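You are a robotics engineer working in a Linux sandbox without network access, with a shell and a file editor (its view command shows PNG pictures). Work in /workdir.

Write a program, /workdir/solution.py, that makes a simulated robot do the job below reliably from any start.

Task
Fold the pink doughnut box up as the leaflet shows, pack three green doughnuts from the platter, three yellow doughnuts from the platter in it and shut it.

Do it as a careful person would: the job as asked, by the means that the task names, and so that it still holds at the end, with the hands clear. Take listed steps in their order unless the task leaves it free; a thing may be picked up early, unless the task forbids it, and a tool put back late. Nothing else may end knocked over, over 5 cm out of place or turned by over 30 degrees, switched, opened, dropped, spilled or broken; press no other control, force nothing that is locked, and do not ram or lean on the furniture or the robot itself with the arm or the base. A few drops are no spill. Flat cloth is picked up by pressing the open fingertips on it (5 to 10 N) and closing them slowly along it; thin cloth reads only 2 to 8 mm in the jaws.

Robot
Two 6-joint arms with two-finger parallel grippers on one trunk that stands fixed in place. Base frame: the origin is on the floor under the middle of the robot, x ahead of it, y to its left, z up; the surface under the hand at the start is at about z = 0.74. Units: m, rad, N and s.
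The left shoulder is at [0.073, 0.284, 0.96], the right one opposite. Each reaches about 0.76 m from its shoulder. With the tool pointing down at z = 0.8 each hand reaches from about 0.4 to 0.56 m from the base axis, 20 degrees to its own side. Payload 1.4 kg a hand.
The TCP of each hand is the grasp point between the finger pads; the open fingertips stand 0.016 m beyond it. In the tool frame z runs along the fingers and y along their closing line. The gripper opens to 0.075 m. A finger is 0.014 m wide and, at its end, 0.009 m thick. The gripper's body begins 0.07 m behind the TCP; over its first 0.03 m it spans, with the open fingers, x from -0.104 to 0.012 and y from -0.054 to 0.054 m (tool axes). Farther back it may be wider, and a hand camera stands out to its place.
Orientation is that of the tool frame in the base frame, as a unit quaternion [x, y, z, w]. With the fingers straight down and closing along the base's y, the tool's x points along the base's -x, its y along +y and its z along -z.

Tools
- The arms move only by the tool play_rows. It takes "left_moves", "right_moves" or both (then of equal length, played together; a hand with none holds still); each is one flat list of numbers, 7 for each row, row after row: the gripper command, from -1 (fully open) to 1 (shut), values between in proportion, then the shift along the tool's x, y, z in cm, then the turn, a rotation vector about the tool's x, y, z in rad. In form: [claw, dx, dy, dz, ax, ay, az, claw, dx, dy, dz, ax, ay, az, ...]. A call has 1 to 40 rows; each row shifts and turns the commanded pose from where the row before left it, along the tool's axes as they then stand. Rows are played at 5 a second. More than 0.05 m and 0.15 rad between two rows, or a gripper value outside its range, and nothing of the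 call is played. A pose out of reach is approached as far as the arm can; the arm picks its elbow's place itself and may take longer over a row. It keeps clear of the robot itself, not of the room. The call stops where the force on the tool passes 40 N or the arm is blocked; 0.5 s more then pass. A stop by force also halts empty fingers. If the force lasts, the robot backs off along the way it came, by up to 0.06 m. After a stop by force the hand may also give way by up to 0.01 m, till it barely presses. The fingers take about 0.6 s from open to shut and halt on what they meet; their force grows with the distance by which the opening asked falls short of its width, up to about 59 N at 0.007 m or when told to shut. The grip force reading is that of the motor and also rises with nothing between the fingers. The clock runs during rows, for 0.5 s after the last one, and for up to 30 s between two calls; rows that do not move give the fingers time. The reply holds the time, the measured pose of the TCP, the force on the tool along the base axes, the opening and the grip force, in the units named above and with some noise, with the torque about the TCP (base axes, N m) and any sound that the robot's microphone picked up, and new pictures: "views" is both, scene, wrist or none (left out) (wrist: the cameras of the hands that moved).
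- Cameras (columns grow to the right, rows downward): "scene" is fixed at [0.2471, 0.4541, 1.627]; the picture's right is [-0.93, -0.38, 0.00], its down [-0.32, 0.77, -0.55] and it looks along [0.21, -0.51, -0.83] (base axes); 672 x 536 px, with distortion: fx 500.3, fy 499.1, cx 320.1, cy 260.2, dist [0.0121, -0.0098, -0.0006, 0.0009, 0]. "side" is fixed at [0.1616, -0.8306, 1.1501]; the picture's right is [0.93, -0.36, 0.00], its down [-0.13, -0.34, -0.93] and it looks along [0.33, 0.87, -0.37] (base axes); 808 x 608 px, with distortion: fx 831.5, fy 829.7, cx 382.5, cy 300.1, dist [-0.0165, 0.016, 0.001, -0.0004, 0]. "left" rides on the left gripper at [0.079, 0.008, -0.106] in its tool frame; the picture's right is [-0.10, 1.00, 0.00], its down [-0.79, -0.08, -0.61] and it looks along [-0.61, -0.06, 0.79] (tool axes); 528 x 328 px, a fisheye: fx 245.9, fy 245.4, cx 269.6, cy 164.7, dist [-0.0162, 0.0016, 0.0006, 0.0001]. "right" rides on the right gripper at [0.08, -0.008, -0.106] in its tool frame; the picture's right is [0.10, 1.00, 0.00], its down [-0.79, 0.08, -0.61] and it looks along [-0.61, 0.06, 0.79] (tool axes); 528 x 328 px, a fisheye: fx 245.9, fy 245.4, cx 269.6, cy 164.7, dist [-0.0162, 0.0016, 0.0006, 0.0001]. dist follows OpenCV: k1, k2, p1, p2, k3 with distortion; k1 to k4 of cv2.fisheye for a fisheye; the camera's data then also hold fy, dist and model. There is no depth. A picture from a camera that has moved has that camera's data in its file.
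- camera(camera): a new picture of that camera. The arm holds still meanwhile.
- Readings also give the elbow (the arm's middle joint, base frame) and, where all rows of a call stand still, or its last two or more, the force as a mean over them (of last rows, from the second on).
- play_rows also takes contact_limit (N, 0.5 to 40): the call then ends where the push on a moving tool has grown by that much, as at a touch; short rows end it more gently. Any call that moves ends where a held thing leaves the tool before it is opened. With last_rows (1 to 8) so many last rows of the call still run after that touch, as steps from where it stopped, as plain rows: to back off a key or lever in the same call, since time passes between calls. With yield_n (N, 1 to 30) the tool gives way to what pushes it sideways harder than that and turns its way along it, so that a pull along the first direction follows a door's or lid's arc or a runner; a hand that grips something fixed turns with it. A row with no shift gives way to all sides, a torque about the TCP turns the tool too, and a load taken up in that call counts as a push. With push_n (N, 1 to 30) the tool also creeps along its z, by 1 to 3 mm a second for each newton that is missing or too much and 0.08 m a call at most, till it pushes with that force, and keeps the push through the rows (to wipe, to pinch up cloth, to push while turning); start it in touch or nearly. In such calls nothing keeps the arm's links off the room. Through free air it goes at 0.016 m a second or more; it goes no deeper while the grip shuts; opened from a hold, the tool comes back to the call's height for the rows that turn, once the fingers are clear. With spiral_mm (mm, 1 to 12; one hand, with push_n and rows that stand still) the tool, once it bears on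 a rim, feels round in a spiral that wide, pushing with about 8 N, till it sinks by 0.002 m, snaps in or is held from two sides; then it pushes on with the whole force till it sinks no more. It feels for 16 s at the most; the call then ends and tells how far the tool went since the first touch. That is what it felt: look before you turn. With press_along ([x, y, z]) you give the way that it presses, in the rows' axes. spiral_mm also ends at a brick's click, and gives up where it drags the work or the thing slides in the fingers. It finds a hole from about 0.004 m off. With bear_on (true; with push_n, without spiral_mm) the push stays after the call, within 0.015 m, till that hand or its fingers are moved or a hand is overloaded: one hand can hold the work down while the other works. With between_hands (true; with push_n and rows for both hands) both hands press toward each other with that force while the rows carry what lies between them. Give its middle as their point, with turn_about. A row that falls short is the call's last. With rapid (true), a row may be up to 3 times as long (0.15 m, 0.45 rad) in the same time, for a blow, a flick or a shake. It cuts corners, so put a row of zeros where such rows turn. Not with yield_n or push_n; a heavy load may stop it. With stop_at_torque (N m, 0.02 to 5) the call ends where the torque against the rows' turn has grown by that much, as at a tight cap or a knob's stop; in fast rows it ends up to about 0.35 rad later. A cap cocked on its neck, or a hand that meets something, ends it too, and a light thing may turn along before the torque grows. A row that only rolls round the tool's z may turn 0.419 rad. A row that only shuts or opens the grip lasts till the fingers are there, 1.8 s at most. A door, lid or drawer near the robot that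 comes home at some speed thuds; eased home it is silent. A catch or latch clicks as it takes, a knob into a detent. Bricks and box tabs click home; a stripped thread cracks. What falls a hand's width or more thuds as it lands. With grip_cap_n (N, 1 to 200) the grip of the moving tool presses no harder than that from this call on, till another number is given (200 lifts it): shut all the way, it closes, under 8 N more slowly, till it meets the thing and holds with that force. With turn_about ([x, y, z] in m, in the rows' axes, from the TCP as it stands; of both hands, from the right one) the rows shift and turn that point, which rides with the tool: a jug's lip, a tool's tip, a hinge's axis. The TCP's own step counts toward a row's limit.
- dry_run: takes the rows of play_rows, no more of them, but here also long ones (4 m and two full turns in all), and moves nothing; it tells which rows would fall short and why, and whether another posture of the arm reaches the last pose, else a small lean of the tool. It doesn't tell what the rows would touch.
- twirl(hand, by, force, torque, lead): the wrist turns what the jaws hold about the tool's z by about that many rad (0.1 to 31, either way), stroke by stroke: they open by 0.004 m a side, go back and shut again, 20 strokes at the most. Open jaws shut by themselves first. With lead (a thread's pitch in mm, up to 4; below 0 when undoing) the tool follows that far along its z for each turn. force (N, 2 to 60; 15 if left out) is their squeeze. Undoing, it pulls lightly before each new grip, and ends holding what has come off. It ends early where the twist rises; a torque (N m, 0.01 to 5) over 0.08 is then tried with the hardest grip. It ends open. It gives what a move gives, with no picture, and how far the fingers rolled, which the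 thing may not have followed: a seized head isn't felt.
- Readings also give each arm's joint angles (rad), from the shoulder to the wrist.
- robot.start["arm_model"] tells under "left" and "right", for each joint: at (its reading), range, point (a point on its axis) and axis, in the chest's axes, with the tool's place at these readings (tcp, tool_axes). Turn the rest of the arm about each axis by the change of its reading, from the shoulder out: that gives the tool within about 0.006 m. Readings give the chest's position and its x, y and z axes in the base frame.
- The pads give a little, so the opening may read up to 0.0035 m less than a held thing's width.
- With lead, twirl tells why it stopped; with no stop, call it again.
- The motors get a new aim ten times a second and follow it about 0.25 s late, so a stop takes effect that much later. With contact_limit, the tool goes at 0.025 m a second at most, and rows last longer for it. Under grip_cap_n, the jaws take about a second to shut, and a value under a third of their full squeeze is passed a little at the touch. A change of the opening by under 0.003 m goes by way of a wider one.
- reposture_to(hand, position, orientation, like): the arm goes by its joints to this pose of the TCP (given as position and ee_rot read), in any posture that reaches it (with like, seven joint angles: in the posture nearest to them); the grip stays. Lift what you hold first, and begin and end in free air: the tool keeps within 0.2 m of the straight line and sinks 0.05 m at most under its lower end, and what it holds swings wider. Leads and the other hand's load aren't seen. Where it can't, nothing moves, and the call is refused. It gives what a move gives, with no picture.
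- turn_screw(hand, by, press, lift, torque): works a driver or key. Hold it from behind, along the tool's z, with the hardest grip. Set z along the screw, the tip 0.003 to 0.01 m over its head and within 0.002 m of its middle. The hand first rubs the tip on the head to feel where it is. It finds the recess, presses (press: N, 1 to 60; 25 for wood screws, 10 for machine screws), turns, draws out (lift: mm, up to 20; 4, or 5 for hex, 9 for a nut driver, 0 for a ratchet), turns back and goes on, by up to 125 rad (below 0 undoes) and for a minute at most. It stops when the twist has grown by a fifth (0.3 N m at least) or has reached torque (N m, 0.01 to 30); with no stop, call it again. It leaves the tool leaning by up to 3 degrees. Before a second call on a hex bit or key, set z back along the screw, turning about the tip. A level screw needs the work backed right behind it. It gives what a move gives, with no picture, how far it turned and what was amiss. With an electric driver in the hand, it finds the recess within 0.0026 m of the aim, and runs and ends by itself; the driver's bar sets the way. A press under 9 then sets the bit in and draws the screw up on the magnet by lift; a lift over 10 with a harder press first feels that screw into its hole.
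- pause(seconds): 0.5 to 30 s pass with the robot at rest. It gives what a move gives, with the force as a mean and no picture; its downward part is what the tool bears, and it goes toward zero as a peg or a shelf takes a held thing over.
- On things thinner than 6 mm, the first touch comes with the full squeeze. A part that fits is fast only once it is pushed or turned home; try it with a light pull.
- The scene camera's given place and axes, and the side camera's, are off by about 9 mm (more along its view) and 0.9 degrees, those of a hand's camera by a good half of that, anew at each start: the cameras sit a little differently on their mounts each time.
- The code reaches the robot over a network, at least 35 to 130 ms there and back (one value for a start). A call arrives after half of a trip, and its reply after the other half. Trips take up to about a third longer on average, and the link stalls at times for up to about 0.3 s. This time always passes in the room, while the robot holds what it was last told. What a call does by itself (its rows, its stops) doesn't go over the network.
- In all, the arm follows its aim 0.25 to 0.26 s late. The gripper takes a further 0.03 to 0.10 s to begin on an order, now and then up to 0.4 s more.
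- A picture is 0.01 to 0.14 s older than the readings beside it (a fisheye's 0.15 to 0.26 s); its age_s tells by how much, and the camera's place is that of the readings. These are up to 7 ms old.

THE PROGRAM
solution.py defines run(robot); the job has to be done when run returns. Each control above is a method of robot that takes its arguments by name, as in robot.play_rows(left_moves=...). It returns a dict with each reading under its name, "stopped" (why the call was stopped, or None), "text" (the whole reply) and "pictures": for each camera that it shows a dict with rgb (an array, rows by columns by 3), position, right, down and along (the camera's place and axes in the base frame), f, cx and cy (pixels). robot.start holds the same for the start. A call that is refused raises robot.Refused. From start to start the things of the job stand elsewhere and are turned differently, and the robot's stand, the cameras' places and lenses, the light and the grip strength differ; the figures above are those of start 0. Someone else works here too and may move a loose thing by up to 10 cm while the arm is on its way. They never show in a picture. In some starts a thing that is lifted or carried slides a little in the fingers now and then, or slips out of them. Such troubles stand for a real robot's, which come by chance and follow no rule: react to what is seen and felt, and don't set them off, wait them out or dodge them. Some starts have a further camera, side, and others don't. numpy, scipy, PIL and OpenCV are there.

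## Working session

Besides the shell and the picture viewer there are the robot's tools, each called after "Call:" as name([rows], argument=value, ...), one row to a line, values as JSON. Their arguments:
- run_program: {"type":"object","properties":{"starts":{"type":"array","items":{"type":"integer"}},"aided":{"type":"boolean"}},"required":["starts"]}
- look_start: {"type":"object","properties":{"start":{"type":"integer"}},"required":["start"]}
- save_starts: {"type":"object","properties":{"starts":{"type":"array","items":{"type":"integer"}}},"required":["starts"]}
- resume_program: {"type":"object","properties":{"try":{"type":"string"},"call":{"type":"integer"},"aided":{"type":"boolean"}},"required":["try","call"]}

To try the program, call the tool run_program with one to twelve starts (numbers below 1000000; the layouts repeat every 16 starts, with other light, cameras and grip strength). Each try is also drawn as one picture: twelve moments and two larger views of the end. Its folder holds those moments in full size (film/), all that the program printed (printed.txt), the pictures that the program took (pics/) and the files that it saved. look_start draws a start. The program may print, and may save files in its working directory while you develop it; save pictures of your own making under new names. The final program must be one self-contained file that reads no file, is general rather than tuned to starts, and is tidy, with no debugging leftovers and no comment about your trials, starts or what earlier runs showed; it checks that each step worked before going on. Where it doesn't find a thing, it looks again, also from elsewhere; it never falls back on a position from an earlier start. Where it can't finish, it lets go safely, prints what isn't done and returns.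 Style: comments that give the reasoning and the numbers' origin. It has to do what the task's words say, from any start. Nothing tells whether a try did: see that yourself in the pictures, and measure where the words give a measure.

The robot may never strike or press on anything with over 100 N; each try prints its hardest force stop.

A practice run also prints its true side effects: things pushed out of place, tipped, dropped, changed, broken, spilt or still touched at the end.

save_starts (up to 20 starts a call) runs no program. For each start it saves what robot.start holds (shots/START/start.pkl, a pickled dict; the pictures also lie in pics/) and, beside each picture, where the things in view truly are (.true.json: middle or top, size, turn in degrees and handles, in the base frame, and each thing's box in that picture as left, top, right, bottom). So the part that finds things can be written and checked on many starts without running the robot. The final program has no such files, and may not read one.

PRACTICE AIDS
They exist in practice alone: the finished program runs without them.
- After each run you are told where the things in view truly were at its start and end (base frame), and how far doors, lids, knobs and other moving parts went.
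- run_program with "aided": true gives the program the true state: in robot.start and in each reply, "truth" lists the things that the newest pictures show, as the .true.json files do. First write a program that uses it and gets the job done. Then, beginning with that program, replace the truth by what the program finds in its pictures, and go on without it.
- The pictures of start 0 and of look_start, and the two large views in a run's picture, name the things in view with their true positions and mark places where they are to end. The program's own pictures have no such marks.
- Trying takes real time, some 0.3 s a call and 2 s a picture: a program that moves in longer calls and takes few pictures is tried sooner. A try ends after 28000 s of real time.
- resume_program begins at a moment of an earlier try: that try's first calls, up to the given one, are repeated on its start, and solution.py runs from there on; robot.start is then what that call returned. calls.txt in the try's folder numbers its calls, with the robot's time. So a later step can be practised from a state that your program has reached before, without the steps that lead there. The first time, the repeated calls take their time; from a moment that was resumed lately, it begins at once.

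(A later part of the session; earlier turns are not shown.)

Call:
run_program(starts=[224,240,184,200,207,177,206,196,202,217,180,181], aided=true)

```text
start 224: the program ran to its end; ended at 169 s after 36 calls; force stops 0; side effects: box right side is still touched; picture: runs/091_start224/film.png
truly, at the start (base frame, m): pink doughnut box middle [0.498, 0.026, 0.741], turned -1.0 degrees; green doughnut middle [0.426, -0.252, 0.755], turned 73.0 degrees; pink doughnut box inside top [0.498, 0.027, 0.743], turned -1.0 degrees; green doughnut middle [0.478, -0.349, 0.755], turned -74.0 degrees; green doughnut middle [0.576, -0.296, 0.755], turned -3.0 degrees; yellow doughnut middle [0.553, -0.371, 0.755], turned 68.0 degrees; yellow doughnut middle [0.501, -0.274, 0.755], turned -145.0 degrees; yellow doughnut middle [0.404, -0.326, 0.755], turned 144.0 degrees; pink doughnut box left side middle [0.364, 0.027, 0.741], turned to 0.0 degrees (shut 90.0, open 0.0); pink doughnut box left front ear middle [0.363, -0.08, 0.741], turned to -0.0 degrees (shut 90.0, open 0.0); pink doughnut box left back ear middle [0.365, 0.133, 0.741], turned to 0.0 degrees (shut 90.0, open 0.0); platter middle [0.49, -0.311, 0.746], turned -107.0 degrees; pink doughnut box front wall middle [0.497, -0.081, 0.741], turned to -0.0 degrees (shut 90.0, open 0.0); pink doughnut box wall top middle [0.496, -0.108, 0.741], turned to -0.0 degrees (shut 90.0, open 0.0); pink doughnut box inner wall middle [0.496, -0.136, 0.741], turned to -0.0 degrees (shut 90.0, open 0.0); pink doughnut box back wall middle [0.499, 0.132, 0.741], turned to -0.0 degrees (shut 90.0, open 0.0)
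truly, at the end (base frame, m): pink doughnut box middle [0.106, 0.252, 0.096], turned -146.0 degrees; green doughnut middle [0.426, -0.252, 0.755], turned 73.0 degrees; pink doughnut box inside top [0.105, 0.253, 0.094], turned -146.0 degrees; green doughnut middle [0.478, -0.349, 0.755], turned -74.0 degrees; green doughnut middle [0.576, -0.296, 0.755], turned -3.0 degrees; yellow doughnut middle [0.553, -0.371, 0.755], turned 68.0 degrees; yellow doughnut middle [0.501, -0.274, 0.755], turned -145.0 degrees; yellow doughnut middle [0.404, -0.326, 0.755], turned 144.0 degrees; platter middle [0.49, -0.311, 0.746], turned -107.0 degrees; purple t-shirt middle [0.475, -0.623, 0.77]; washing basket middle [0.47, -0.615, 0.762], turned -90.0 degrees
truly, parts that move: pink doughnut box left side turns from 90 (shut) to 0 (open) degrees: 0 at the start, 0 to 84.6 on the way, 84.6 at the end; pink doughnut box left front ear turns from 90 (shut) to 0 (open) degrees: -0 at the start, -0 to -0 on the way, 0 at the end; pink doughnut box left back ear turns from 90 (shut) to 0 (open) degrees: 0 at the start, 0 to 0.3 on the way, 0.3 at the end; pink doughnut box front wall turns from 90 (shut) to 0 (open) degrees: -0 at the start, -0 to 0.2 on the way, 0.1 at the end; pink doughnut box wall top turns from 90 (shut) to 0 (open) degrees: -0 at the start, -0 to -0 on the way, -0 at the end; pink doughnut box inner wall turns from 90 (shut) to 0 (open) degrees: -0 at the start, -0 to -0 on the way, -0 at the end; pink doughnut box back wall turns from 90 (shut) to 0 (open) degrees: -0 at the start, -0 to 0.1 on the way, 0.1 at the end; pink doughnut box left lid wing turns from 90 (shut) to 0 (open) degrees: 0 at the start, 0 to 0.1 on the way, 0.1 at the end
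FAILED 1 Failed('the box could not be made out')

start 240: the program ran to its end; ended at 1203 s after 297 calls; force stops 0; side effects: none; picture: runs/091_start240/film.png
truly, at the start (base frame, m): pink doughnut box middle [0.498, 0.026, 0.741], turned -1.0 degrees; green doughnut middle [0.426, -0.252, 0.755], turned 73.0 degrees; pink doughnut box inside top [0.498, 0.027, 0.743], turned -1.0 degrees; green doughnut middle [0.478, -0.349, 0.755], turned -74.0 degrees; green doughnut middle [0.576, -0.296, 0.755], turned -3.0 degrees; yellow doughnut middle [0.553, -0.371, 0.755], turned 68.0 degrees; yellow doughnut middle [0.501, -0.274, 0.755], turned -145.0 degrees; yellow doughnut middle [0.404, -0.326, 0.755], turned 144.0 degrees; pink doughnut box left side middle [0.364, 0.027, 0.741], turned to 0.0 degrees (shut 90.0, open 0.0); pink doughnut box left front ear middle [0.363, -0.08, 0.741], turned to -0.0 degrees (shut 90.0, open 0.0); pink doughnut box left back ear middle [0.365, 0.133, 0.741], turned to 0.0 degrees (shut 90.0, open 0.0); platter middle [0.49, -0.311, 0.746], turned -107.0 degrees; pink doughnut box front wall middle [0.497, -0.081, 0.741], turned to -0.0 degrees (shut 90.0, open 0.0); pink doughnut box wall top middle [0.496, -0.108, 0.741], turned to -0.0 degrees (shut 90.0, open 0.0); pink doughnut box inner wall middle [0.496, -0.136, 0.741], turned to -0.0 degrees (shut 90.0, open 0.0); pink doughnut box left lid wing middle [0.377, 0.237, 0.741], turned to 0.0 degrees (shut 90.0, open 0.0)
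truly, at the end (base frame, m): pink doughnut box middle [0.417, 0.081, 0.741], turned 1.0 degrees; green doughnut middle [0.485, 0.113, 0.754], turned -3.0 degrees; pink doughnut box inside top [0.417, 0.083, 0.743], turned 1.0 degrees; green doughnut middle [0.351, 0.044, 0.754], turned 45.0 degrees; green doughnut middle [0.422, 0.058, 0.754], turned 117.0 degrees; yellow doughnut middle [0.353, 0.117, 0.754], turned 8.0 degrees; yellow doughnut middle [0.48, 0.053, 0.754], turned -27.0 degrees; yellow doughnut middle [0.416, 0.118, 0.754], turned -119.0 degrees; platter middle [0.49, -0.311, 0.746], turned -107.0 degrees; pink doughnut box left back ear middle [0.334, 0.158, 0.766], turned to 89.4 degrees (shut 90.0, open 0.0); pink doughnut box left front ear middle [0.339, 0.001, 0.766], turned to 89.6 degrees (shut 90.0, open 0.0); purple t-shirt middle [0.475, -0.623, 0.77]; washing basket middle [0.47, -0.615, 0.762], turned -90.0 degrees; pink doughnut box wall top middle [0.419, 0.003, 0.791], turned to 81.3 degrees (shut 90.0, open 0.0); pink doughnut box back wall middle [0.416, 0.164, 0.766], turned to 87.4 degrees (shut 90.0, open 0.0); pink doughnut box front wall middle [0.419, -0.001, 0.766], turned to 89.5 degrees (shut 90.0, open 0.0)
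truly, parts that move: pink doughnut box left side turns from 90 (shut) to 0 (open) degrees: 0 at the start, 0 to 150.1 on the way, 89.4 at the end; pink doughnut box left front ear turns from 90 (shut) to 0 (open) degrees: -0 at the start, -36.5 to 146.2 on the way, 89.6 at the end; pink doughnut box left back ear turns from 90 (shut) to 0 (open) degrees: 0 at the start, -36.9 to 144.9 on the way, 89.4 at the end; pink doughnut box front wall turns from 90 (shut) to 0 (open) degrees: -0 at the start, -0 to 90.9 on the way, 89.5 at the end; pink doughnut box wall top turns from 90 (shut) to 0 (open) degrees: -0 at the start, -0 to 98.5 on the way, 81.3 at the end; pink doughnut box inner wall turns from 90 (shut) to 0 (open) degrees: -0 at the start, -0 to 99.7 on the way, 97.8 at the end; pink doughnut box left lid wing turns from 90 (shut) to 0 (open) degrees: 0 at the start, 0 to 147.3 on the way, 87.8 at the end; pink doughnut box lid flap turns from 90 (shut) to 0 (open) degrees: 0 at the start, 0 to 127.4 on the way, 87.4 at the end
ALL DONE

start 184: the program ran to its end; ended at 506 s after 124 calls; force stops 1, the hardest at 40 N; side effects: none; picture: runs/091_start184/film.png
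truly, at the start (base frame, m): pink doughnut box middle [0.456, 0.349, 0.741], turned 4.0 degrees; green doughnut middle [0.322, 0.01, 0.755], turned 119.0 degrees; pink doughnut box inside top [0.456, 0.351, 0.743], turned 4.0 degrees; green doughnut middle [0.361, -0.141, 0.755], turned -165.0 degrees; green doughnut middle [0.417, -0.046, 0.755], turned 48.0 degrees; yellow doughnut middle [0.437, -0.121, 0.755], turned -94.0 degrees; yellow doughnut middle [0.397, 0.03, 0.755], turned -170.0 degrees; yellow doughnut middle [0.342, -0.066, 0.755], turned -23.0 degrees; pink doughnut box left front ear middle [0.33, 0.234, 0.741], turned to -0.0 degrees (shut 90.0, open 0.0); platter middle [0.379, -0.056, 0.746], turned 15.0 degrees; pink doughnut box wall top middle [0.464, 0.215, 0.741], turned to -0.0 degrees (shut 90.0, open 0.0); pink doughnut box left side middle [0.323, 0.341, 0.741], turned to 0.0 degrees (shut 90.0, open 0.0); pink doughnut box front wall middle [0.463, 0.243, 0.741], turned to -0.0 degrees (shut 90.0, open 0.0); pink doughnut box inner wall middle [0.466, 0.188, 0.741], turned to -0.0 degrees (shut 90.0, open 0.0); pink doughnut box left back ear middle [0.317, 0.447, 0.741], turned to 0.0 degrees (shut 90.0, open 0.0); pink doughnut box right front ear middle [0.596, 0.25, 0.741], turned to -0.0 degrees (shut 90.0, open 0.0)
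truly, at the end (base frame, m): pink doughnut box middle [0.323, 0.224, 0.741], turned -1.0 degrees; green doughnut middle [0.329, 0.026, 0.755], turned 119.0 degrees; pink doughnut box inside top [0.323, 0.226, 0.743], turned -1.0 degrees; green doughnut middle [0.361, -0.141, 0.755], turned -165.0 degrees; green doughnut middle [0.417, -0.046, 0.755], turned 48.0 degrees; yellow doughnut middle [0.437, -0.121, 0.755], turned -94.0 degrees; yellow doughnut middle [0.397, 0.03, 0.755], turned -170.0 degrees; yellow doughnut middle [0.342, -0.066, 0.755], turned -23.0 degrees; pink doughnut box wall top middle [0.322, 0.146, 0.791], turned to 82.2 degrees (shut 90.0, open 0.0); pink doughnut box inner wall middle [0.322, 0.149, 0.767], turned to 96.9 degrees (shut 90.0, open 0.0); pink doughnut box front wall middle [0.322, 0.142, 0.766], turned to 89.5 degrees (shut 90.0, open 0.0); pink doughnut box left side middle [0.213, 0.225, 0.766], turned to 89.3 degrees (shut 90.0, open 0.0); pink doughnut box right side middle [0.432, 0.223, 0.766], turned to 90.0 degrees (shut 90.0, open 0.0); pink doughnut box left front ear middle [0.242, 0.147, 0.766], turned to 89.6 degrees (shut 90.0, open 0.0); pink doughnut box right front ear middle [0.401, 0.145, 0.766], turned to 89.6 degrees (shut 90.0, open 0.0); pink doughnut box back wall middle [0.324, 0.33, 0.742], turned to 0.0 degrees (shut 90.0, open 0.0)
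truly, parts that move: pink doughnut box left front ear turns from 90 (shut) to 0 (open) degrees: -0 at the start, -31.5 to 139.9 on the way, 89.6 at the end; pink doughnut box wall top turns from 90 (shut) to 0 (open) degrees: -0 at the start, -0 to 97.6 on the way, 82.2 at the end; pink doughnut box left side turns from 90 (shut) to 0 (open) degrees: 0 at the start, 0 to 149 on the way, 89.3 at the end; pink doughnut box front wall turns from 90 (shut) to 0 (open) degrees: -0 at the start, -0 to 91.4 on the way, 89.5 at the end; pink doughnut box inner wall turns from 90 (shut) to 0 (open) degrees: -0 at the start, -0 to 106.8 on the way, 96.9 at the end; pink doughnut box left back ear turns from 90 (shut) to 0 (open) degrees: 0 at the start, -32 to 0.2 on the way, -14.6 at the end; pink doughnut box right front ear turns from 90 (shut) to 0 (open) degrees: -0 at the start, -41.8 to 134.6 on the way, 89.6 at the end; pink doughnut box right side turns from 90 (shut) to 0 (open) degrees: 0 at the start, 0 to 151.4 on the way, 90 at the end
FAILED 5 Failed('the box could not be moved to where it is worked on')

start 200: the program ran to its end; ended at 1355 s after 346 calls; force stops 1, the hardest at 40 N; side effects: none; picture: runs/091_start200/film.png
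truly, at the start (base frame, m): pink doughnut box middle [0.456, 0.35, 0.741], turned 4.0 degrees; green doughnut middle [0.322, 0.01, 0.755], turned 119.0 degrees; pink doughnut box inside top [0.456, 0.351, 0.743], turned 4.0 degrees; green doughnut middle [0.362, -0.141, 0.755], turned -165.0 degrees; green doughnut middle [0.417, -0.046, 0.755], turned 48.0 degrees; yellow doughnut middle [0.437, -0.121, 0.755], turned -94.0 degrees; yellow doughnut middle [0.397, 0.03, 0.755], turned -170.0 degrees; yellow doughnut middle [0.342, -0.066, 0.755], turned -23.0 degrees; purple t-shirt middle [0.425, -0.423, 0.77]; washing basket middle [0.42, -0.415, 0.762], turned -90.0 degrees; pink doughnut box left front ear middle [0.329, 0.234, 0.741], turned to -0.0 degrees (shut 90.0, open 0.0); pink doughnut box left side middle [0.323, 0.341, 0.741], turned to 0.0 degrees (shut 90.0, open 0.0); pink doughnut box front wall middle [0.463, 0.243, 0.741], turned to -0.0 degrees (shut 90.0, open 0.0); pink doughnut box wall top middle [0.464, 0.216, 0.741], turned to -0.0 degrees (shut 90.0, open 0.0); pink doughnut box inner wall middle [0.466, 0.188, 0.741], turned to -0.0 degrees (shut 90.0, open 0.0); pink doughnut box left back ear middle [0.316, 0.447, 0.741], turned to 0.0 degrees (shut 90.0, open 0.0)
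truly, at the end (base frame, m): pink doughnut box middle [0.384, 0.209, 0.741], turned -2.0 degrees; green doughnut middle [0.446, 0.183, 0.754], turned 93.0 degrees; pink doughnut box inside top [0.384, 0.21, 0.743], turned -2.0 degrees; green doughnut middle [0.316, 0.175, 0.754], turned 90.0 degrees; green doughnut middle [0.386, 0.246, 0.754], turned 121.0 degrees; yellow doughnut middle [0.444, 0.24, 0.754], turned -36.0 degrees; yellow doughnut middle [0.326, 0.241, 0.754], turned 161.0 degrees; yellow doughnut middle [0.386, 0.19, 0.754], turned 6.0 degrees; pink doughnut box lid middle [0.384, 0.214, 0.787], turned to 93.0 degrees (shut 90.0, open 0.0); pink doughnut box wall top middle [0.381, 0.13, 0.791], turned to 80.5 degrees (shut 90.0, open 0.0); pink doughnut box inner wall middle [0.381, 0.134, 0.768], turned to 98.5 degrees (shut 90.0, open 0.0); pink doughnut box lid flap middle [0.382, 0.138, 0.764], turned to 87.1 degrees (shut 90.0, open 0.0); pink doughnut box front wall middle [0.381, 0.127, 0.766], turned to 89.5 degrees (shut 90.0, open 0.0); pink doughnut box left front ear middle [0.301, 0.133, 0.766], turned to 89.6 degrees (shut 90.0, open 0.0); pink doughnut box left lid wing middle [0.279, 0.215, 0.768], turned to 87.9 degrees (shut 90.0, open 0.0); pink doughnut box right front ear middle [0.461, 0.128, 0.766], turned to 89.6 degrees (shut 90.0, open 0.0)
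truly, parts that move: pink doughnut box left front ear turns from 90 (shut) to 0 (open) degrees: -0 at the start, -31.7 to 137.7 on the way, 89.6 at the end; pink doughnut box left side turns from 90 (shut) to 0 (open) degrees: 0 at the start, 0 to 149 on the way, 89.6 at the end; pink doughnut box front wall turns from 90 (shut) to 0 (open) degrees: -0 at the start, -0 to 91.4 on the way, 89.5 at the end; pink doughnut box wall top turns from 90 (shut) to 0 (open) degrees: -0 at the start, -0 to 97.5 on the way, 80.5 at the end; pink doughnut box inner wall turns from 90 (shut) to 0 (open) degrees: -0 at the start, -0 to 109.9 on the way, 98.5 at the end; pink doughnut box left back ear turns from 90 (shut) to 0 (open) degrees: 0 at the start, -32.2 to 144.6 on the way, 84.5 at the end; pink doughnut box right front ear turns from 90 (shut) to 0 (open) degrees: -0 at the start, -41.4 to 139 on the way, 89.6 at the end; pink doughnut box right side turns from 90 (shut) to 0 (open) degrees: 0 at the start, 0 to 151.4 on the way, 88.7 at the end
FAILED 9 Failed('the lid does not stay shut')

start 207: the program ran to its end; ended at 1181 s after 298 calls; force stops 0; side effects: none; picture: runs/091_start207/film.png
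truly, at the start (base frame, m): pink doughnut box middle [0.499, 0.125, 0.741], turned -4.0 degrees; green doughnut middle [0.407, -0.294, 0.755], turned 163.0 degrees; pink doughnut box inside top [0.5, 0.127, 0.743], turned -4.0 degrees; green doughnut middle [0.452, -0.144, 0.755], turned 88.0 degrees; green doughnut middle [0.504, -0.241, 0.755], turned 16.0 degrees; yellow doughnut middle [0.482, -0.316, 0.755], turned -125.0 degrees; yellow doughnut middle [0.43, -0.219, 0.755], turned -55.0 degrees; yellow doughnut middle [0.527, -0.166, 0.755], turned 158.0 degrees; pink doughnut box left front ear middle [0.359, 0.027, 0.741], turned to -0.0 degrees (shut 90.0, open 0.0); pink doughnut box left side middle [0.366, 0.135, 0.741], turned to 0.0 degrees (shut 90.0, open 0.0); platter middle [0.467, -0.23, 0.746], turned -17.0 degrees; pink doughnut box front wall middle [0.492, 0.019, 0.741], turned to -0.0 degrees (shut 90.0, open 0.0); pink doughnut box wall top middle [0.49, -0.009, 0.741], turned to -0.0 degrees (shut 90.0, open 0.0); pink doughnut box inner wall middle [0.488, -0.036, 0.741], turned to -0.0 degrees (shut 90.0, open 0.0); pink doughnut box left back ear middle [0.374, 0.24, 0.741], turned to 0.0 degrees (shut 90.0, open 0.0); purple t-shirt middle [0.475, -0.573, 0.77]
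truly, at the end (base frame, m): pink doughnut box middle [0.412, 0.091, 0.741], turned 0.0 degrees; green doughnut middle [0.341, 0.13, 0.754], turned -43.0 degrees; pink doughnut box inside top [0.412, 0.092, 0.743], turned 0.0 degrees; green doughnut middle [0.411, 0.062, 0.754], turned -167.0 degrees; yellow doughnut middle [0.473, 0.127, 0.754], turned 162.0 degrees; yellow doughnut middle [0.477, 0.064, 0.754], turned -95.0 degrees; yellow doughnut middle [0.406, 0.126, 0.754], turned -10.0 degrees; platter middle [0.467, -0.229, 0.746], turned -17.0 degrees; purple t-shirt middle [0.475, -0.573, 0.77]; washing basket middle [0.47, -0.565, 0.762], turned -90.0 degrees; pink doughnut box left back ear middle [0.331, 0.17, 0.766], turned to 89.5 degrees (shut 90.0, open 0.0); pink doughnut box back wall middle [0.412, 0.173, 0.766], turned to 88.9 degrees (shut 90.0, open 0.0); pink doughnut box left front ear middle [0.331, 0.013, 0.766], turned to 89.6 degrees (shut 90.0, open 0.0); pink doughnut box wall top middle [0.411, 0.012, 0.791], turned to 81.8 degrees (shut 90.0, open 0.0); pink doughnut box right back ear middle [0.494, 0.169, 0.766], turned to 89.5 degrees (shut 90.0, open 0.0); pink doughnut box left lid wing middle [0.307, 0.094, 0.77], turned to 87.8 degrees (shut 90.0, open 0.0)
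truly, parts that move: pink doughnut box left front ear turns from 90 (shut) to 0 (open) degrees: -0 at the start, -32.8 to 141.2 on the way, 89.6 at the end; pink doughnut box left side turns from 90 (shut) to 0 (open) degrees: 0 at the start, 0 to 149.2 on the way, 89.1 at the end; pink doughnut box front wall turns from 90 (shut) to 0 (open) degrees: -0 at the start, -0 to 91.5 on the way, 89.5 at the end; pink doughnut box wall top turns from 90 (shut) to 0 (open) degrees: -0 at the start, -0 to 97.4 on the way, 81.8 at the end; pink doughnut box inner wall turns from 90 (shut) to 0 (open) degrees: -0 at the start, -0 to 108.7 on the way, 97.2 at the end; pink doughnut box left back ear turns from 90 (shut) to 0 (open) degrees: 0 at the start, -33.3 to 144.2 on the way, 89.5 at the end; pink doughnut box left lid wing turns from 90 (shut) to 0 (open) degrees: 0 at the start, 0 to 145.5 on the way, 87.8 at the end; pink doughnut box lid turns from 90 (shut) to 0 (open) degrees: 0 at the start, -0.1 to 92.2 on the way, 92.2 at the end
ALL DONE

start 177: the program ran to its end; ended at 1238 s after 327 calls; force stops 3, the hardest at 40 N; side effects: none; picture: runs/091_start177/film.png
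truly, at the start (base frame, m): pink doughnut box middle [0.381, 0.263, 0.741], turned -7.0 degrees; green doughnut middle [0.352, -0.08, 0.755], turned -164.0 degrees; pink doughnut box inside top [0.382, 0.264, 0.743], turned -7.0 degrees; green doughnut middle [0.428, 0.001, 0.755], turned 125.0 degrees; green doughnut middle [0.508, -0.074, 0.755], turned -88.0 degrees; yellow doughnut middle [0.35, -0.002, 0.755], turned -93.0 degrees; yellow doughnut middle [0.506, 0.004, 0.755], turned -17.0 degrees; yellow doughnut middle [0.43, -0.077, 0.755], turned 54.0 degrees; purple t-shirt middle [0.375, -0.423, 0.77]; washing basket middle [0.37, -0.415, 0.762], turned -90.0 degrees; pink doughnut box left front ear middle [0.235, 0.173, 0.741], turned to -0.0 degrees (shut 90.0, open 0.0); pink doughnut box front wall middle [0.368, 0.157, 0.741], turned to -0.0 degrees (shut 90.0, open 0.0); pink doughnut box wall top middle [0.364, 0.13, 0.741], turned to -0.0 degrees (shut 90.0, open 0.0); pink doughnut box left side middle [0.249, 0.28, 0.741], turned to 0.0 degrees (shut 90.0, open 0.0); pink doughnut box inner wall middle [0.36, 0.103, 0.741], turned to -0.0 degrees (shut 90.0, open 0.0); pink doughnut box left back ear middle [0.263, 0.385, 0.741], turned to 0.0 degrees (shut 90.0, open 0.0)
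truly, at the end (base frame, m): pink doughnut box middle [0.377, 0.146, 0.741], turned 2.0 degrees; green doughnut middle [0.439, 0.123, 0.754], turned -60.0 degrees; pink doughnut box inside top [0.377, 0.148, 0.743], turned 2.0 degrees; green doughnut middle [0.311, 0.115, 0.754], turned 142.0 degrees; green doughnut middle [0.38, 0.124, 0.754], turned -163.0 degrees; yellow doughnut middle [0.44, 0.187, 0.754], turned -139.0 degrees; yellow doughnut middle [0.313, 0.184, 0.754], turned 59.0 degrees; yellow doughnut middle [0.371, 0.183, 0.754], turned -175.0 degrees; purple t-shirt middle [0.375, -0.423, 0.77]; washing basket middle [0.37, -0.415, 0.762], turned -90.0 degrees; pink doughnut box left back ear middle [0.292, 0.221, 0.766], turned to 89.9 degrees (shut 90.0, open 0.0); pink doughnut box back wall middle [0.374, 0.227, 0.766], turned to 90.4 degrees (shut 90.0, open 0.0); pink doughnut box right back ear middle [0.456, 0.228, 0.766], turned to 89.9 degrees (shut 90.0, open 0.0); pink doughnut box lid middle [0.377, 0.151, 0.787], turned to 92.0 degrees (shut 90.0, open 0.0); pink doughnut box left lid wing middle [0.272, 0.144, 0.768], turned to 87.9 degrees (shut 90.0, open 0.0); pink doughnut box left side middle [0.268, 0.142, 0.766], turned to 89.5 degrees (shut 90.0, open 0.0)
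truly, parts that move: pink doughnut box left front ear turns from 90 (shut) to 0 (open) degrees: -0 at the start, -30.2 to 138.9 on the way, 89.6 at the end; pink doughnut box front wall turns from 90 (shut) to 0 (open) degrees: -0 at the start, -0 to 91.1 on the way, 89.5 at the end; pink doughnut box wall top turns from 90 (shut) to 0 (open) degrees: -0 at the start, -0 to 97.3 on the way, 83 at the end; pink doughnut box left side turns from 90 (shut) to 0 (open) degrees: 0 at the start, 0 to 148.7 on the way, 89.5 at the end; pink doughnut box inner wall turns from 90 (shut) to 0 (open) degrees: -0 at the start, -0 to 108.6 on the way, 96.1 at the end; pink doughnut box left back ear turns from 90 (shut) to 0 (open) degrees: 0 at the start, -30.7 to 142 on the way, 89.9 at the end; pink doughnut box back wall turns from 90 (shut) to 0 (open) degrees: -0 at the start, -1.6 to 90.5 on the way, 90.4 at the end; pink doughnut box left lid wing turns from 90 (shut) to 0 (open) degrees: 0 at the start, 0 to 144.1 on the way, 87.9 at the end
ALL DONE

start 206: the program ran to its end; ended at 1194 s after 315 calls; force stops 2, the hardest at 40 N; side effects: none; picture: runs/091_start206/film.png
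truly, at the start (base frame, m): pink doughnut box middle [0.449, 0.243, 0.741], turned -5.0 degrees; green doughnut middle [0.445, -0.131, 0.755], turned -69.0 degrees; pink doughnut box inside top [0.449, 0.245, 0.743], turned -5.0 degrees; green doughnut middle [0.385, -0.039, 0.755], turned 78.0 degrees; green doughnut middle [0.537, -0.07, 0.755], turned 2.0 degrees; yellow doughnut middle [0.522, -0.147, 0.755], turned 73.0 degrees; yellow doughnut middle [0.369, -0.115, 0.755], turned 149.0 degrees; yellow doughnut middle [0.461, -0.055, 0.755], turned -140.0 degrees; pink doughnut box left front ear middle [0.307, 0.148, 0.741], turned to -0.0 degrees (shut 90.0, open 0.0); pink doughnut box left side middle [0.316, 0.255, 0.741], turned to 0.0 degrees (shut 90.0, open 0.0); pink doughnut box front wall middle [0.44, 0.138, 0.741], turned to -0.0 degrees (shut 90.0, open 0.0); pink doughnut box wall top middle [0.437, 0.11, 0.741], turned to -0.0 degrees (shut 90.0, open 0.0); pink doughnut box inner wall middle [0.435, 0.083, 0.741], turned to -0.0 degrees (shut 90.0, open 0.0); purple t-shirt middle [0.425, -0.473, 0.77]; pink doughnut box left back ear middle [0.326, 0.361, 0.741], turned to 0.0 degrees (shut 90.0, open 0.0); washing basket middle [0.42, -0.465, 0.762], turned -90.0 degrees
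truly, at the end (base frame, m): pink doughnut box middle [0.386, 0.143, 0.741], turned 1.0 degrees; green doughnut middle [0.446, 0.182, 0.754], turned 33.0 degrees; pink doughnut box inside top [0.386, 0.144, 0.743], turned 1.0 degrees; green doughnut middle [0.319, 0.109, 0.754], turned -82.0 degrees; green doughnut middle [0.382, 0.176, 0.754], turned -26.0 degrees; yellow doughnut middle [0.323, 0.171, 0.754], turned -29.0 degrees; yellow doughnut middle [0.442, 0.113, 0.754], turned -113.0 degrees; yellow doughnut middle [0.38, 0.109, 0.754], turned 45.0 degrees; purple t-shirt middle [0.425, -0.473, 0.77]; washing basket middle [0.42, -0.465, 0.762], turned -90.0 degrees; pink doughnut box left back ear middle [0.302, 0.219, 0.766], turned to 89.6 degrees (shut 90.0, open 0.0); pink doughnut box back wall middle [0.384, 0.224, 0.766], turned to 89.8 degrees (shut 90.0, open 0.0); platter middle [0.453, -0.093, 0.746], turned -102.0 degrees; pink doughnut box right back ear middle [0.466, 0.223, 0.766], turned to 89.6 degrees (shut 90.0, open 0.0); pink doughnut box left lid wing middle [0.281, 0.143, 0.769], turned to 87.9 degrees (shut 90.0, open 0.0); pink doughnut box left side middle [0.277, 0.14, 0.766], turned to 89.5 degrees (shut 90.0, open 0.0)
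truly, parts that move: pink doughnut box left front ear turns from 90 (shut) to 0 (open) degrees: -0 at the start, -30.8 to 142.4 on the way, 89.6 at the end; pink doughnut box left side turns from 90 (shut) to 0 (open) degrees: 0 at the start, 0 to 148.8 on the way, 89.5 at the end; pink doughnut box front wall turns from 90 (shut) to 0 (open) degrees: -0 at the start, -0 to 90.9 on the way, 89.5 at the end; pink doughnut box wall top turns from 90 (shut) to 0 (open) degrees: -0 at the start, -0 to 98.4 on the way, 82.4 at the end; pink doughnut box inner wall turns from 90 (shut) to 0 (open) degrees: -0 at the start, -0 to 108.6 on the way, 96.7 at the end; pink doughnut box left back ear turns from 90 (shut) to 0 (open) degrees: 0 at the start, -31.3 to 144.8 on the way, 89.6 at the end; pink doughnut box left lid wing turns from 90 (shut) to 0 (open) degrees: 0 at the start, 0 to 144.6 on the way, 87.9 at the end; pink doughnut box back wall turns from 90 (shut) to 0 (open) degrees: -0 at the start, -1.6 to 90.5 on the way, 89.8 at the end
ALL DONE

start 196: the program ran to its end; ended at 1185 s after 307 calls; force stops 3, the hardest at 40 N; side effects: none; picture: runs/091_start196/film.png
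truly, at the start (base frame, m): pink doughnut box middle [0.452, 0.09, 0.741], turned 17.0 degrees; green doughnut middle [0.57, -0.253, 0.755], turned -11.0 degrees; pink doughnut box inside top [0.451, 0.092, 0.743], turned 17.0 degrees; green doughnut middle [0.429, -0.187, 0.755], turned 65.0 degrees; green doughnut middle [0.466, -0.291, 0.755], turned -82.0 degrees; yellow doughnut middle [0.499, -0.22, 0.755], turned -153.0 degrees; yellow doughnut middle [0.396, -0.258, 0.755], turned 136.0 degrees; yellow doughnut middle [0.537, -0.324, 0.755], turned 60.0 degrees; pink doughnut box left side middle [0.324, 0.052, 0.741], turned to 0.0 degrees (shut 90.0, open 0.0); platter middle [0.483, -0.255, 0.746], turned -115.0 degrees; pink doughnut box left front ear middle [0.355, -0.051, 0.741], turned to -0.0 degrees (shut 90.0, open 0.0); pink doughnut box left back ear middle [0.294, 0.153, 0.741], turned to 0.0 degrees (shut 90.0, open 0.0); pink doughnut box front wall middle [0.482, -0.012, 0.741], turned to -0.0 degrees (shut 90.0, open 0.0); pink doughnut box back wall middle [0.421, 0.192, 0.741], turned to -0.0 degrees (shut 90.0, open 0.0); pink doughnut box wall top middle [0.49, -0.038, 0.741], turned to -0.0 degrees (shut 90.0, open 0.0); pink doughnut box left lid wing middle [0.273, 0.256, 0.741], turned to 0.0 degrees (shut 90.0, open 0.0)
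truly, at the end (base frame, m): pink doughnut box middle [0.377, 0.138, 0.741], turned -1.0 degrees; green doughnut middle [0.436, 0.175, 0.754], turned 157.0 degrees; pink doughnut box inside top [0.377, 0.14, 0.743], turned -1.0 degrees; green doughnut middle [0.319, 0.172, 0.754], turned 110.0 degrees; green doughnut middle [0.38, 0.165, 0.754], turned -172.0 degrees; yellow doughnut middle [0.452, 0.108, 0.754], turned 89.0 degrees; yellow doughnut middle [0.305, 0.108, 0.754], turned -153.0 degrees; yellow doughnut middle [0.378, 0.106, 0.754], turned 61.0 degrees; platter middle [0.485, -0.255, 0.746], turned -115.0 degrees; pink doughnut box left back ear middle [0.297, 0.218, 0.766], turned to 89.6 degrees (shut 90.0, open 0.0); purple t-shirt middle [0.425, -0.573, 0.77]; pink doughnut box back wall middle [0.379, 0.22, 0.766], turned to 90.0 degrees (shut 90.0, open 0.0); washing basket middle [0.42, -0.565, 0.762], turned -90.0 degrees; pink doughnut box right back ear middle [0.46, 0.214, 0.766], turned to 89.6 degrees (shut 90.0, open 0.0); pink doughnut box left lid wing middle [0.272, 0.143, 0.768], turned to 87.9 degrees (shut 90.0, open 0.0); pink doughnut box lid middle [0.377, 0.143, 0.787], turned to 92.4 degrees (shut 90.0, open 0.0)
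truly, parts that move: pink doughnut box left side turns from 90 (shut) to 0 (open) degrees: 0 at the start, 0 to 148.9 on the way, 88.7 at the end; pink doughnut box left front ear turns from 90 (shut) to 0 (open) degrees: -0 at the start, -30.9 to 143.4 on the way, 89.6 at the end; pink doughnut box left back ear turns from 90 (shut) to 0 (open) degrees: 0 at the start, -31.4 to 145 on the way, 89.6 at the end; pink doughnut box front wall turns from 90 (shut) to 0 (open) degrees: -0 at the start, -0 to 90.9 on the way, 89.5 at the end; pink doughnut box back wall turns from 90 (shut) to 0 (open) degrees: -0 at the start, -1.5 to 90.5 on the way, 90 at the end; pink doughnut box wall top turns from 90 (shut) to 0 (open) degrees: -0 at the start, -0 to 98.4 on the way, 80.1 at the end; pink doughnut box left lid wing turns from 90 (shut) to 0 (open) degrees: 0 at the start, 0 to 143.7 on the way, 87.9 at the end; pink doughnut box lid turns from 90 (shut) to 0 (open) degrees: 0 at the start, -0.1 to 92.4 on the way, 92.4 at the end
ALL DONE

start 202: the program ran to its end; ended at 1150 s after 287 calls; force stops 0; side effects: none; picture: runs/091_start202/film.png
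truly, at the start (base frame, m): pink doughnut box middle [0.44, 0.125, 0.741], turned 3.0 degrees; green doughnut middle [0.447, -0.273, 0.755], turned -73.0 degrees; pink doughnut box inside top [0.44, 0.127, 0.743], turned 3.0 degrees; green doughnut middle [0.393, -0.176, 0.755], turned 74.0 degrees; green doughnut middle [0.543, -0.218, 0.755], turned -2.0 degrees; yellow doughnut middle [0.372, -0.252, 0.755], turned 145.0 degrees; yellow doughnut middle [0.468, -0.197, 0.755], turned -144.0 degrees; yellow doughnut middle [0.522, -0.294, 0.755], turned 69.0 degrees; pink doughnut box left side middle [0.307, 0.118, 0.741], turned to 0.0 degrees (shut 90.0, open 0.0); pink doughnut box left front ear middle [0.313, 0.01, 0.741], turned to -0.0 degrees (shut 90.0, open 0.0); purple t-shirt middle [0.425, -0.573, 0.77]; pink doughnut box front wall middle [0.447, 0.019, 0.741], turned to -0.0 degrees (shut 90.0, open 0.0); pink doughnut box left back ear middle [0.301, 0.223, 0.741], turned to 0.0 degrees (shut 90.0, open 0.0); washing basket middle [0.42, -0.565, 0.762], turned -90.0 degrees; pink doughnut box wall top middle [0.448, -0.009, 0.741], turned to -0.0 degrees (shut 90.0, open 0.0); pink doughnut box inner wall middle [0.45, -0.036, 0.741], turned to -0.0 degrees (shut 90.0, open 0.0)
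truly, at the end (base frame, m): pink doughnut box middle [0.377, 0.138, 0.741], turned -1.0 degrees; green doughnut middle [0.434, 0.17, 0.754], turned 163.0 degrees; pink doughnut box inside top [0.377, 0.14, 0.743], turned -1.0 degrees; green doughnut middle [0.312, 0.167, 0.754], turned 88.0 degrees; green doughnut middle [0.374, 0.171, 0.754], turned -88.0 degrees; yellow doughnut middle [0.442, 0.113, 0.754], turned 100.0 degrees; yellow doughnut middle [0.31, 0.104, 0.754], turned 100.0 degrees; yellow doughnut middle [0.377, 0.111, 0.754], turned 175.0 degrees; platter middle [0.458, -0.235, 0.746], turned -106.0 degrees; pink doughnut box left back ear middle [0.296, 0.217, 0.766], turned to 90.0 degrees (shut 90.0, open 0.0); purple t-shirt middle [0.425, -0.573, 0.77]; washing basket middle [0.42, -0.565, 0.762], turned -90.0 degrees; pink doughnut box back wall middle [0.378, 0.219, 0.766], turned to 90.5 degrees (shut 90.0, open 0.0); pink doughnut box left lid wing middle [0.272, 0.142, 0.768], turned to 87.9 degrees (shut 90.0, open 0.0); pink doughnut box lid middle [0.377, 0.142, 0.787], turned to 92.0 degrees (shut 90.0, open 0.0); pink doughnut box left side middle [0.268, 0.14, 0.766], turned to 89.5 degrees (shut 90.0, open 0.0)
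truly, parts that move: pink doughnut box left side turns from 90 (shut) to 0 (open) degrees: 0 at the start, 0 to 148.9 on the way, 89.5 at the end; pink doughnut box left front ear turns from 90 (shut) to 0 (open) degrees: -0 at the start, -31.3 to 141.6 on the way, 89.6 at the end; pink doughnut box front wall turns from 90 (shut) to 0 (open) degrees: -0 at the start, -0 to 91.3 on the way, 89.5 at the end; pink doughnut box left back ear turns from 90 (shut) to 0 (open) degrees: 0 at the start, -31.8 to 144.2 on the way, 90 at the end; pink doughnut box wall top turns from 90 (shut) to 0 (open) degrees: -0 at the start, -0 to 98 on the way, 82.1 at the end; pink doughnut box inner wall turns from 90 (shut) to 0 (open) degrees: -0 at the start, -0 to 108.2 on the way, 97 at the end; pink doughnut box left lid wing turns from 90 (shut) to 0 (open) degrees: 0 at the start, 0 to 143.7 on the way, 87.9 at the end; pink doughnut box lid turns from 90 (shut) to 0 (open) degrees: 0 at the start, -0.1 to 92 on the way, 92 at the end
ALL DONE

start 217: the program ran to its end; ended at 93 s after 22 calls; force stops 0; side effects: none; picture: runs/091_start217/film.png
truly, at the start (base frame, m): pink doughnut box middle [0.399, 0.183, 0.741], turned 3.0 degrees; green doughnut middle [0.341, -0.255, 0.755], turned -73.0 degrees; pink doughnut box inside top [0.399, 0.184, 0.743], turned 3.0 degrees; green doughnut middle [0.288, -0.158, 0.755], turned 74.0 degrees; green doughnut middle [0.437, -0.201, 0.755], turned -2.0 degrees; yellow doughnut middle [0.266, -0.233, 0.755], turned 145.0 degrees; yellow doughnut middle [0.416, -0.276, 0.755], turned 69.0 degrees; yellow doughnut middle [0.363, -0.18, 0.755], turned -144.0 degrees; platter middle [0.352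, -0.217, 0.746], turned -106.0 degrees; pink doughnut box left front ear middle [0.27, 0.069, 0.741], turned to -0.0 degrees (shut 90.0, open 0.0); pink doughnut box wall top middle [0.405, 0.049, 0.741], turned to -0.0 degrees (shut 90.0, open 0.0); pink doughnut box inner wall middle [0.406, 0.021, 0.741], turned to -0.0 degrees (shut 90.0, open 0.0); pink doughnut box front wall middle [0.404, 0.076, 0.741], turned to -0.0 degrees (shut 90.0, open 0.0); pink doughnut box left side middle [0.265, 0.176, 0.741], turned to 0.0 degrees (shut 90.0, open 0.0); pink doughnut box left back ear middle [0.26, 0.282, 0.741], turned to 0.0 degrees (shut 90.0, open 0.0); pink doughnut box right front ear middle [0.537, 0.081, 0.741], turned to -0.0 degrees (shut 90.0, open 0.0)
truly, at the end (base frame, m): pink doughnut box middle [0.399, 0.183, 0.741], turned 3.0 degrees; green doughnut middle [0.341, -0.255, 0.755], turned -73.0 degrees; pink doughnut box inside top [0.399, 0.184, 0.743], turned 3.0 degrees; green doughnut middle [0.288, -0.158, 0.755], turned 74.0 degrees; green doughnut middle [0.437, -0.201, 0.755], turned -2.0 degrees; yellow doughnut middle [0.266, -0.233, 0.755], turned 145.0 degrees; yellow doughnut middle [0.416, -0.276, 0.755], turned 69.0 degrees; yellow doughnut middle [0.363, -0.18, 0.755], turned -144.0 degrees; pink doughnut box back wall middle [0.394, 0.289, 0.741], turned to -0.0 degrees (shut 90.0, open 0.0); pink doughnut box lid middle [0.389, 0.39, 0.741], turned to 0.0 degrees (shut 90.0, open 0.0); platter middle [0.352, -0.217, 0.746], turned -106.0 degrees; pink doughnut box right back ear middle [0.527, 0.294, 0.741], turned to 0.0 degrees (shut 90.0, open 0.0); pink doughnut box left back ear middle [0.26, 0.282, 0.741], turned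 to 0.0 degrees (shut 90.0, open 0.0); purple t-shirt middle [0.375, -0.523, 0.77]; pink doughnut box right side middle [0.532, 0.189, 0.741], turned to 0.0 degrees (shut 90.0, open 0.0); pink doughnut box left side middle [0.265, 0.176, 0.741], turned to 0.0 degrees (shut 90.0, open 0.0)
truly, parts that move: pink doughnut box left front ear turns from 90 (shut) to 0 (open) degrees: -0 at the start, -0 to -0 on the way, -0 at the end; pink doughnut box wall top turns from 90 (shut) to 0 (open) degrees: -0 at the start, -0 to -0 on the way, -0 at the end; pink doughnut box inner wall turns from 90 (shut) to 0 (open) degrees: -0 at the start, -0 to -0 on the way, -0 at the end; pink doughnut box front wall turns from 90 (shut) to 0 (open) degrees: -0 at the start, -0 to -0 on the way, -0 at the end; pink doughnut box left side turns from 90 (shut) to 0 (open) degrees: 0 at the start, 0 to 0 on the way, 0 at the end; pink doughnut box left back ear turns from 90 (shut) to 0 (open) degrees: 0 at the start, 0 to 0 on the way, 0 at the end; pink doughnut box right front ear turns from 90 (shut) to 0 (open) degrees: -0 at the start, -0 to -0 on the way, -0 at the end; pink doughnut box left lid wing turns from 90 (shut) to 0 (open) degrees: 0 at the start, 0 to 0 on the way, 0 at the end
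FAILED 0 Failed('not all doughnuts were found')

start 180: the program ran to its end; ended at 1139 s after 284 calls; force stops 1, the hardest at 40 N; side effects: none; picture: runs/091_start180/film.png
truly, at the start (base frame, m): pink doughnut box middle [0.452, 0.09, 0.741], turned 17.0 degrees; green doughnut middle [0.57, -0.253, 0.755], turned -11.0 degrees; pink doughnut box inside top [0.451, 0.092, 0.743], turned 17.0 degrees; green doughnut middle [0.429, -0.187, 0.755], turned 65.0 degrees; green doughnut middle [0.466, -0.291, 0.755], turned -82.0 degrees; yellow doughnut middle [0.499, -0.22, 0.755], turned -153.0 degrees; yellow doughnut middle [0.396, -0.258, 0.755], turned 136.0 degrees; yellow doughnut middle [0.537, -0.324, 0.755], turned 60.0 degrees; pink doughnut box left side middle [0.324, 0.052, 0.741], turned to 0.0 degrees (shut 90.0, open 0.0); pink doughnut box left front ear middle [0.355, -0.051, 0.741], turned to -0.0 degrees (shut 90.0, open 0.0); pink doughnut box left back ear middle [0.294, 0.153, 0.741], turned to 0.0 degrees (shut 90.0, open 0.0); pink doughnut box front wall middle [0.482, -0.012, 0.741], turned to -0.0 degrees (shut 90.0, open 0.0); pink doughnut box back wall middle [0.421, 0.192, 0.741], turned to -0.0 degrees (shut 90.0, open 0.0); pink doughnut box wall top middle [0.49, -0.038, 0.741], turned to -0.0 degrees (shut 90.0, open 0.0); pink doughnut box left lid wing middle [0.273, 0.256, 0.741], turned to 0.0 degrees (shut 90.0, open 0.0); pink doughnut box inner wall middle [0.498, -0.065, 0.741], turned to -0.0 degrees (shut 90.0, open 0.0)
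truly, at the end (base frame, m): pink doughnut box middle [0.374, 0.133, 0.741], turned 3.0 degrees; green doughnut middle [0.432, 0.171, 0.754], turned 174.0 degrees; pink doughnut box inside top [0.374, 0.135, 0.743], turned 3.0 degrees; green doughnut middle [0.317, 0.162, 0.754], turned 170.0 degrees; green doughnut middle [0.375, 0.102, 0.754], turned -51.0 degrees; yellow doughnut middle [0.446, 0.111, 0.754], turned 91.0 degrees; yellow doughnut middle [0.313, 0.093, 0.754], turned 117.0 degrees; yellow doughnut middle [0.377, 0.167, 0.754], turned 151.0 degrees; platter middle [0.484, -0.257, 0.746], turned -115.0 degrees; purple t-shirt middle [0.425, -0.573, 0.77]; pink doughnut box left back ear middle [0.288, 0.206, 0.766], turned to 90.0 degrees (shut 90.0, open 0.0); washing basket middle [0.42, -0.565, 0.762], turned -90.0 degrees; pink doughnut box back wall middle [0.37, 0.214, 0.766], turned to 90.4 degrees (shut 90.0, open 0.0); pink doughnut box right back ear middle [0.451, 0.216, 0.766], turned to 90.0 degrees (shut 90.0, open 0.0); pink doughnut box lid middle [0.374, 0.137, 0.787], turned to 92.0 degrees (shut 90.0, open 0.0); pink doughnut box left lid wing middle [0.269, 0.129, 0.768], turned to 87.9 degrees (shut 90.0, open 0.0)
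truly, parts that move: pink doughnut box left side turns from 90 (shut) to 0 (open) degrees: 0 at the start, 0 to 149 on the way, 88.8 at the end; pink doughnut box left front ear turns from 90 (shut) to 0 (open) degrees: -0 at the start, -31.4 to 143.3 on the way, 89.6 at the end; pink doughnut box left back ear turns from 90 (shut) to 0 (open) degrees: 0 at the start, -31.9 to 144.7 on the way, 90 at the end; pink doughnut box front wall turns from 90 (shut) to 0 (open) degrees: -0 at the start, -0 to 90.8 on the way, 89.5 at the end; pink doughnut box back wall turns from 90 (shut) to 0 (open) degrees: -0 at the start, -1.6 to 90.5 on the way, 90.4 at the end; pink doughnut box wall top turns from 90 (shut) to 0 (open) degrees: -0 at the start, -0 to 98.3 on the way, 82.1 at the end; pink doughnut box left lid wing turns from 90 (shut) to 0 (open) degrees: 0 at the start, 0 to 143.5 on the way, 87.9 at the end; pink doughnut box inner wall turns from 90 (shut) to 0 (open) degrees: -0 at the start, -0 to 110.9 on the way, 97 at the end
ALL DONE

start 181: the program ran to its end; ended at 205 s after 81 calls; force stops 1, the hardest at 40 N; side effects: none; picture: runs/091_start181/film.png
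truly, at the start (base frame, m): pink doughnut box middle [0.394, 0.25, 0.741], turned -16.0 degrees; green doughnut middle [0.322, -0.103, 0.755], turned -179.0 degrees; pink doughnut box inside top [0.395, 0.252, 0.743], turned -16.0 degrees; green doughnut middle [0.429, -0.077, 0.755], turned -32.0 degrees; green doughnut middle [0.347, -0.21, 0.755], turned -108.0 degrees; yellow doughnut middle [0.388, -0.143, 0.755], turned 110.0 degrees; yellow doughnut middle [0.281, -0.169, 0.755], turned -37.0 degrees; yellow doughnut middle [0.363, -0.036, 0.755], turned 39.0 degrees; platter middle [0.355, -0.123, 0.746], turned 148.0 degrees; pink doughnut box wall top middle [0.357, 0.121, 0.741], turned to -0.0 degrees (shut 90.0, open 0.0); pink doughnut box inner wall middle [0.349, 0.095, 0.741], turned to -0.0 degrees (shut 90.0, open 0.0); pink doughnut box front wall middle [0.365, 0.148, 0.741], turned to -0.0 degrees (shut 90.0, open 0.0); pink doughnut box left front ear middle [0.236, 0.184, 0.741], turned to -0.0 degrees (shut 90.0, open 0.0); pink doughnut box left side middle [0.266, 0.287, 0.741], turned to 0.0 degrees (shut 90.0, open 0.0); pink doughnut box right front ear middle [0.493, 0.11, 0.741], turned to -0.0 degrees (shut 90.0, open 0.0); pink doughnut box right side middle [0.523, 0.213, 0.741], turned to 0.0 degrees (shut 90.0, open 0.0)
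truly, at the end (base frame, m): pink doughnut box middle [0.401, 0.249, 0.741], turned -15.0 degrees; green doughnut middle [0.322, -0.103, 0.755], turned -179.0 degrees; pink doughnut box inside top [0.401, 0.251, 0.743], turned -15.0 degrees; green doughnut middle [0.429, -0.077, 0.755], turned -32.0 degrees; green doughnut middle [0.347, -0.21, 0.755], turned -108.0 degrees; yellow doughnut middle [0.388, -0.143, 0.755], turned 110.0 degrees; yellow doughnut middle [0.281, -0.169, 0.755], turned -37.0 degrees; yellow doughnut middle [0.363, -0.036, 0.755], turned 39.0 degrees; pink doughnut box left side middle [0.273, 0.285, 0.748], turned to 15.7 degrees (shut 90.0, open 0.0); pink doughnut box left front ear middle [0.244, 0.181, 0.748], turned to 0.0 degrees (shut 90.0, open 0.0); pink doughnut box left back ear middle [0.301, 0.386, 0.748], turned to 0.2 degrees (shut 90.0, open 0.0); pink doughnut box front wall middle [0.372, 0.147, 0.742], turned to 0.0 degrees (shut 90.0, open 0.0); pink doughnut box back wall middle [0.429, 0.352, 0.742], turned to 0.0 degrees (shut 90.0, open 0.0); pink doughnut box left lid wing middle [0.338, 0.485, 0.742], turned to 0.0 degrees (shut 90.0, open 0.0); pink doughnut box wall top middle [0.365, 0.12, 0.742], turned to 0.0 degrees (shut 90.0, open 0.0); pink doughnut box inner wall middle [0.358, 0.094, 0.742], turned to 0.0 degrees (shut 90.0, open 0.0)
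truly, parts that move: pink doughnut box wall top turns from 90 (shut) to 0 (open) degrees: -0 at the start, -0 to -0 on the way, 0 at the end; pink doughnut box inner wall turns from 90 (shut) to 0 (open) degrees: -0 at the start, -0 to -0 on the way, 0 at the end; pink doughnut box front wall turns from 90 (shut) to 0 (open) degrees: -0 at the start, -0 to 0.1 on the way, 0 at the end; pink doughnut box left front ear turns from 90 (shut) to 0 (open) degrees: -0 at the start, -0 to -0 on the way, 0 at the end; pink doughnut box left side turns from 90 (shut) to 0 (open) degrees: 0 at the start, 0 to 36.2 on the way, 15.7 at the end; pink doughnut box right front ear turns from 90 (shut) to 0 (open) degrees: -0 at the start, -0 to -0 on the way, -0 at the end; pink doughnut box right side turns from 90 (shut) to 0 (open) degrees: 0 at the start, 0 to 0.1 on the way, 0.1 at the end; pink doughnut box left back ear turns from 90 (shut) to 0 (open) degrees: 0 at the start, 0 to 0.2 on the way, 0.2 at the end
FAILED 1 Failed('the near side does not stand')
```

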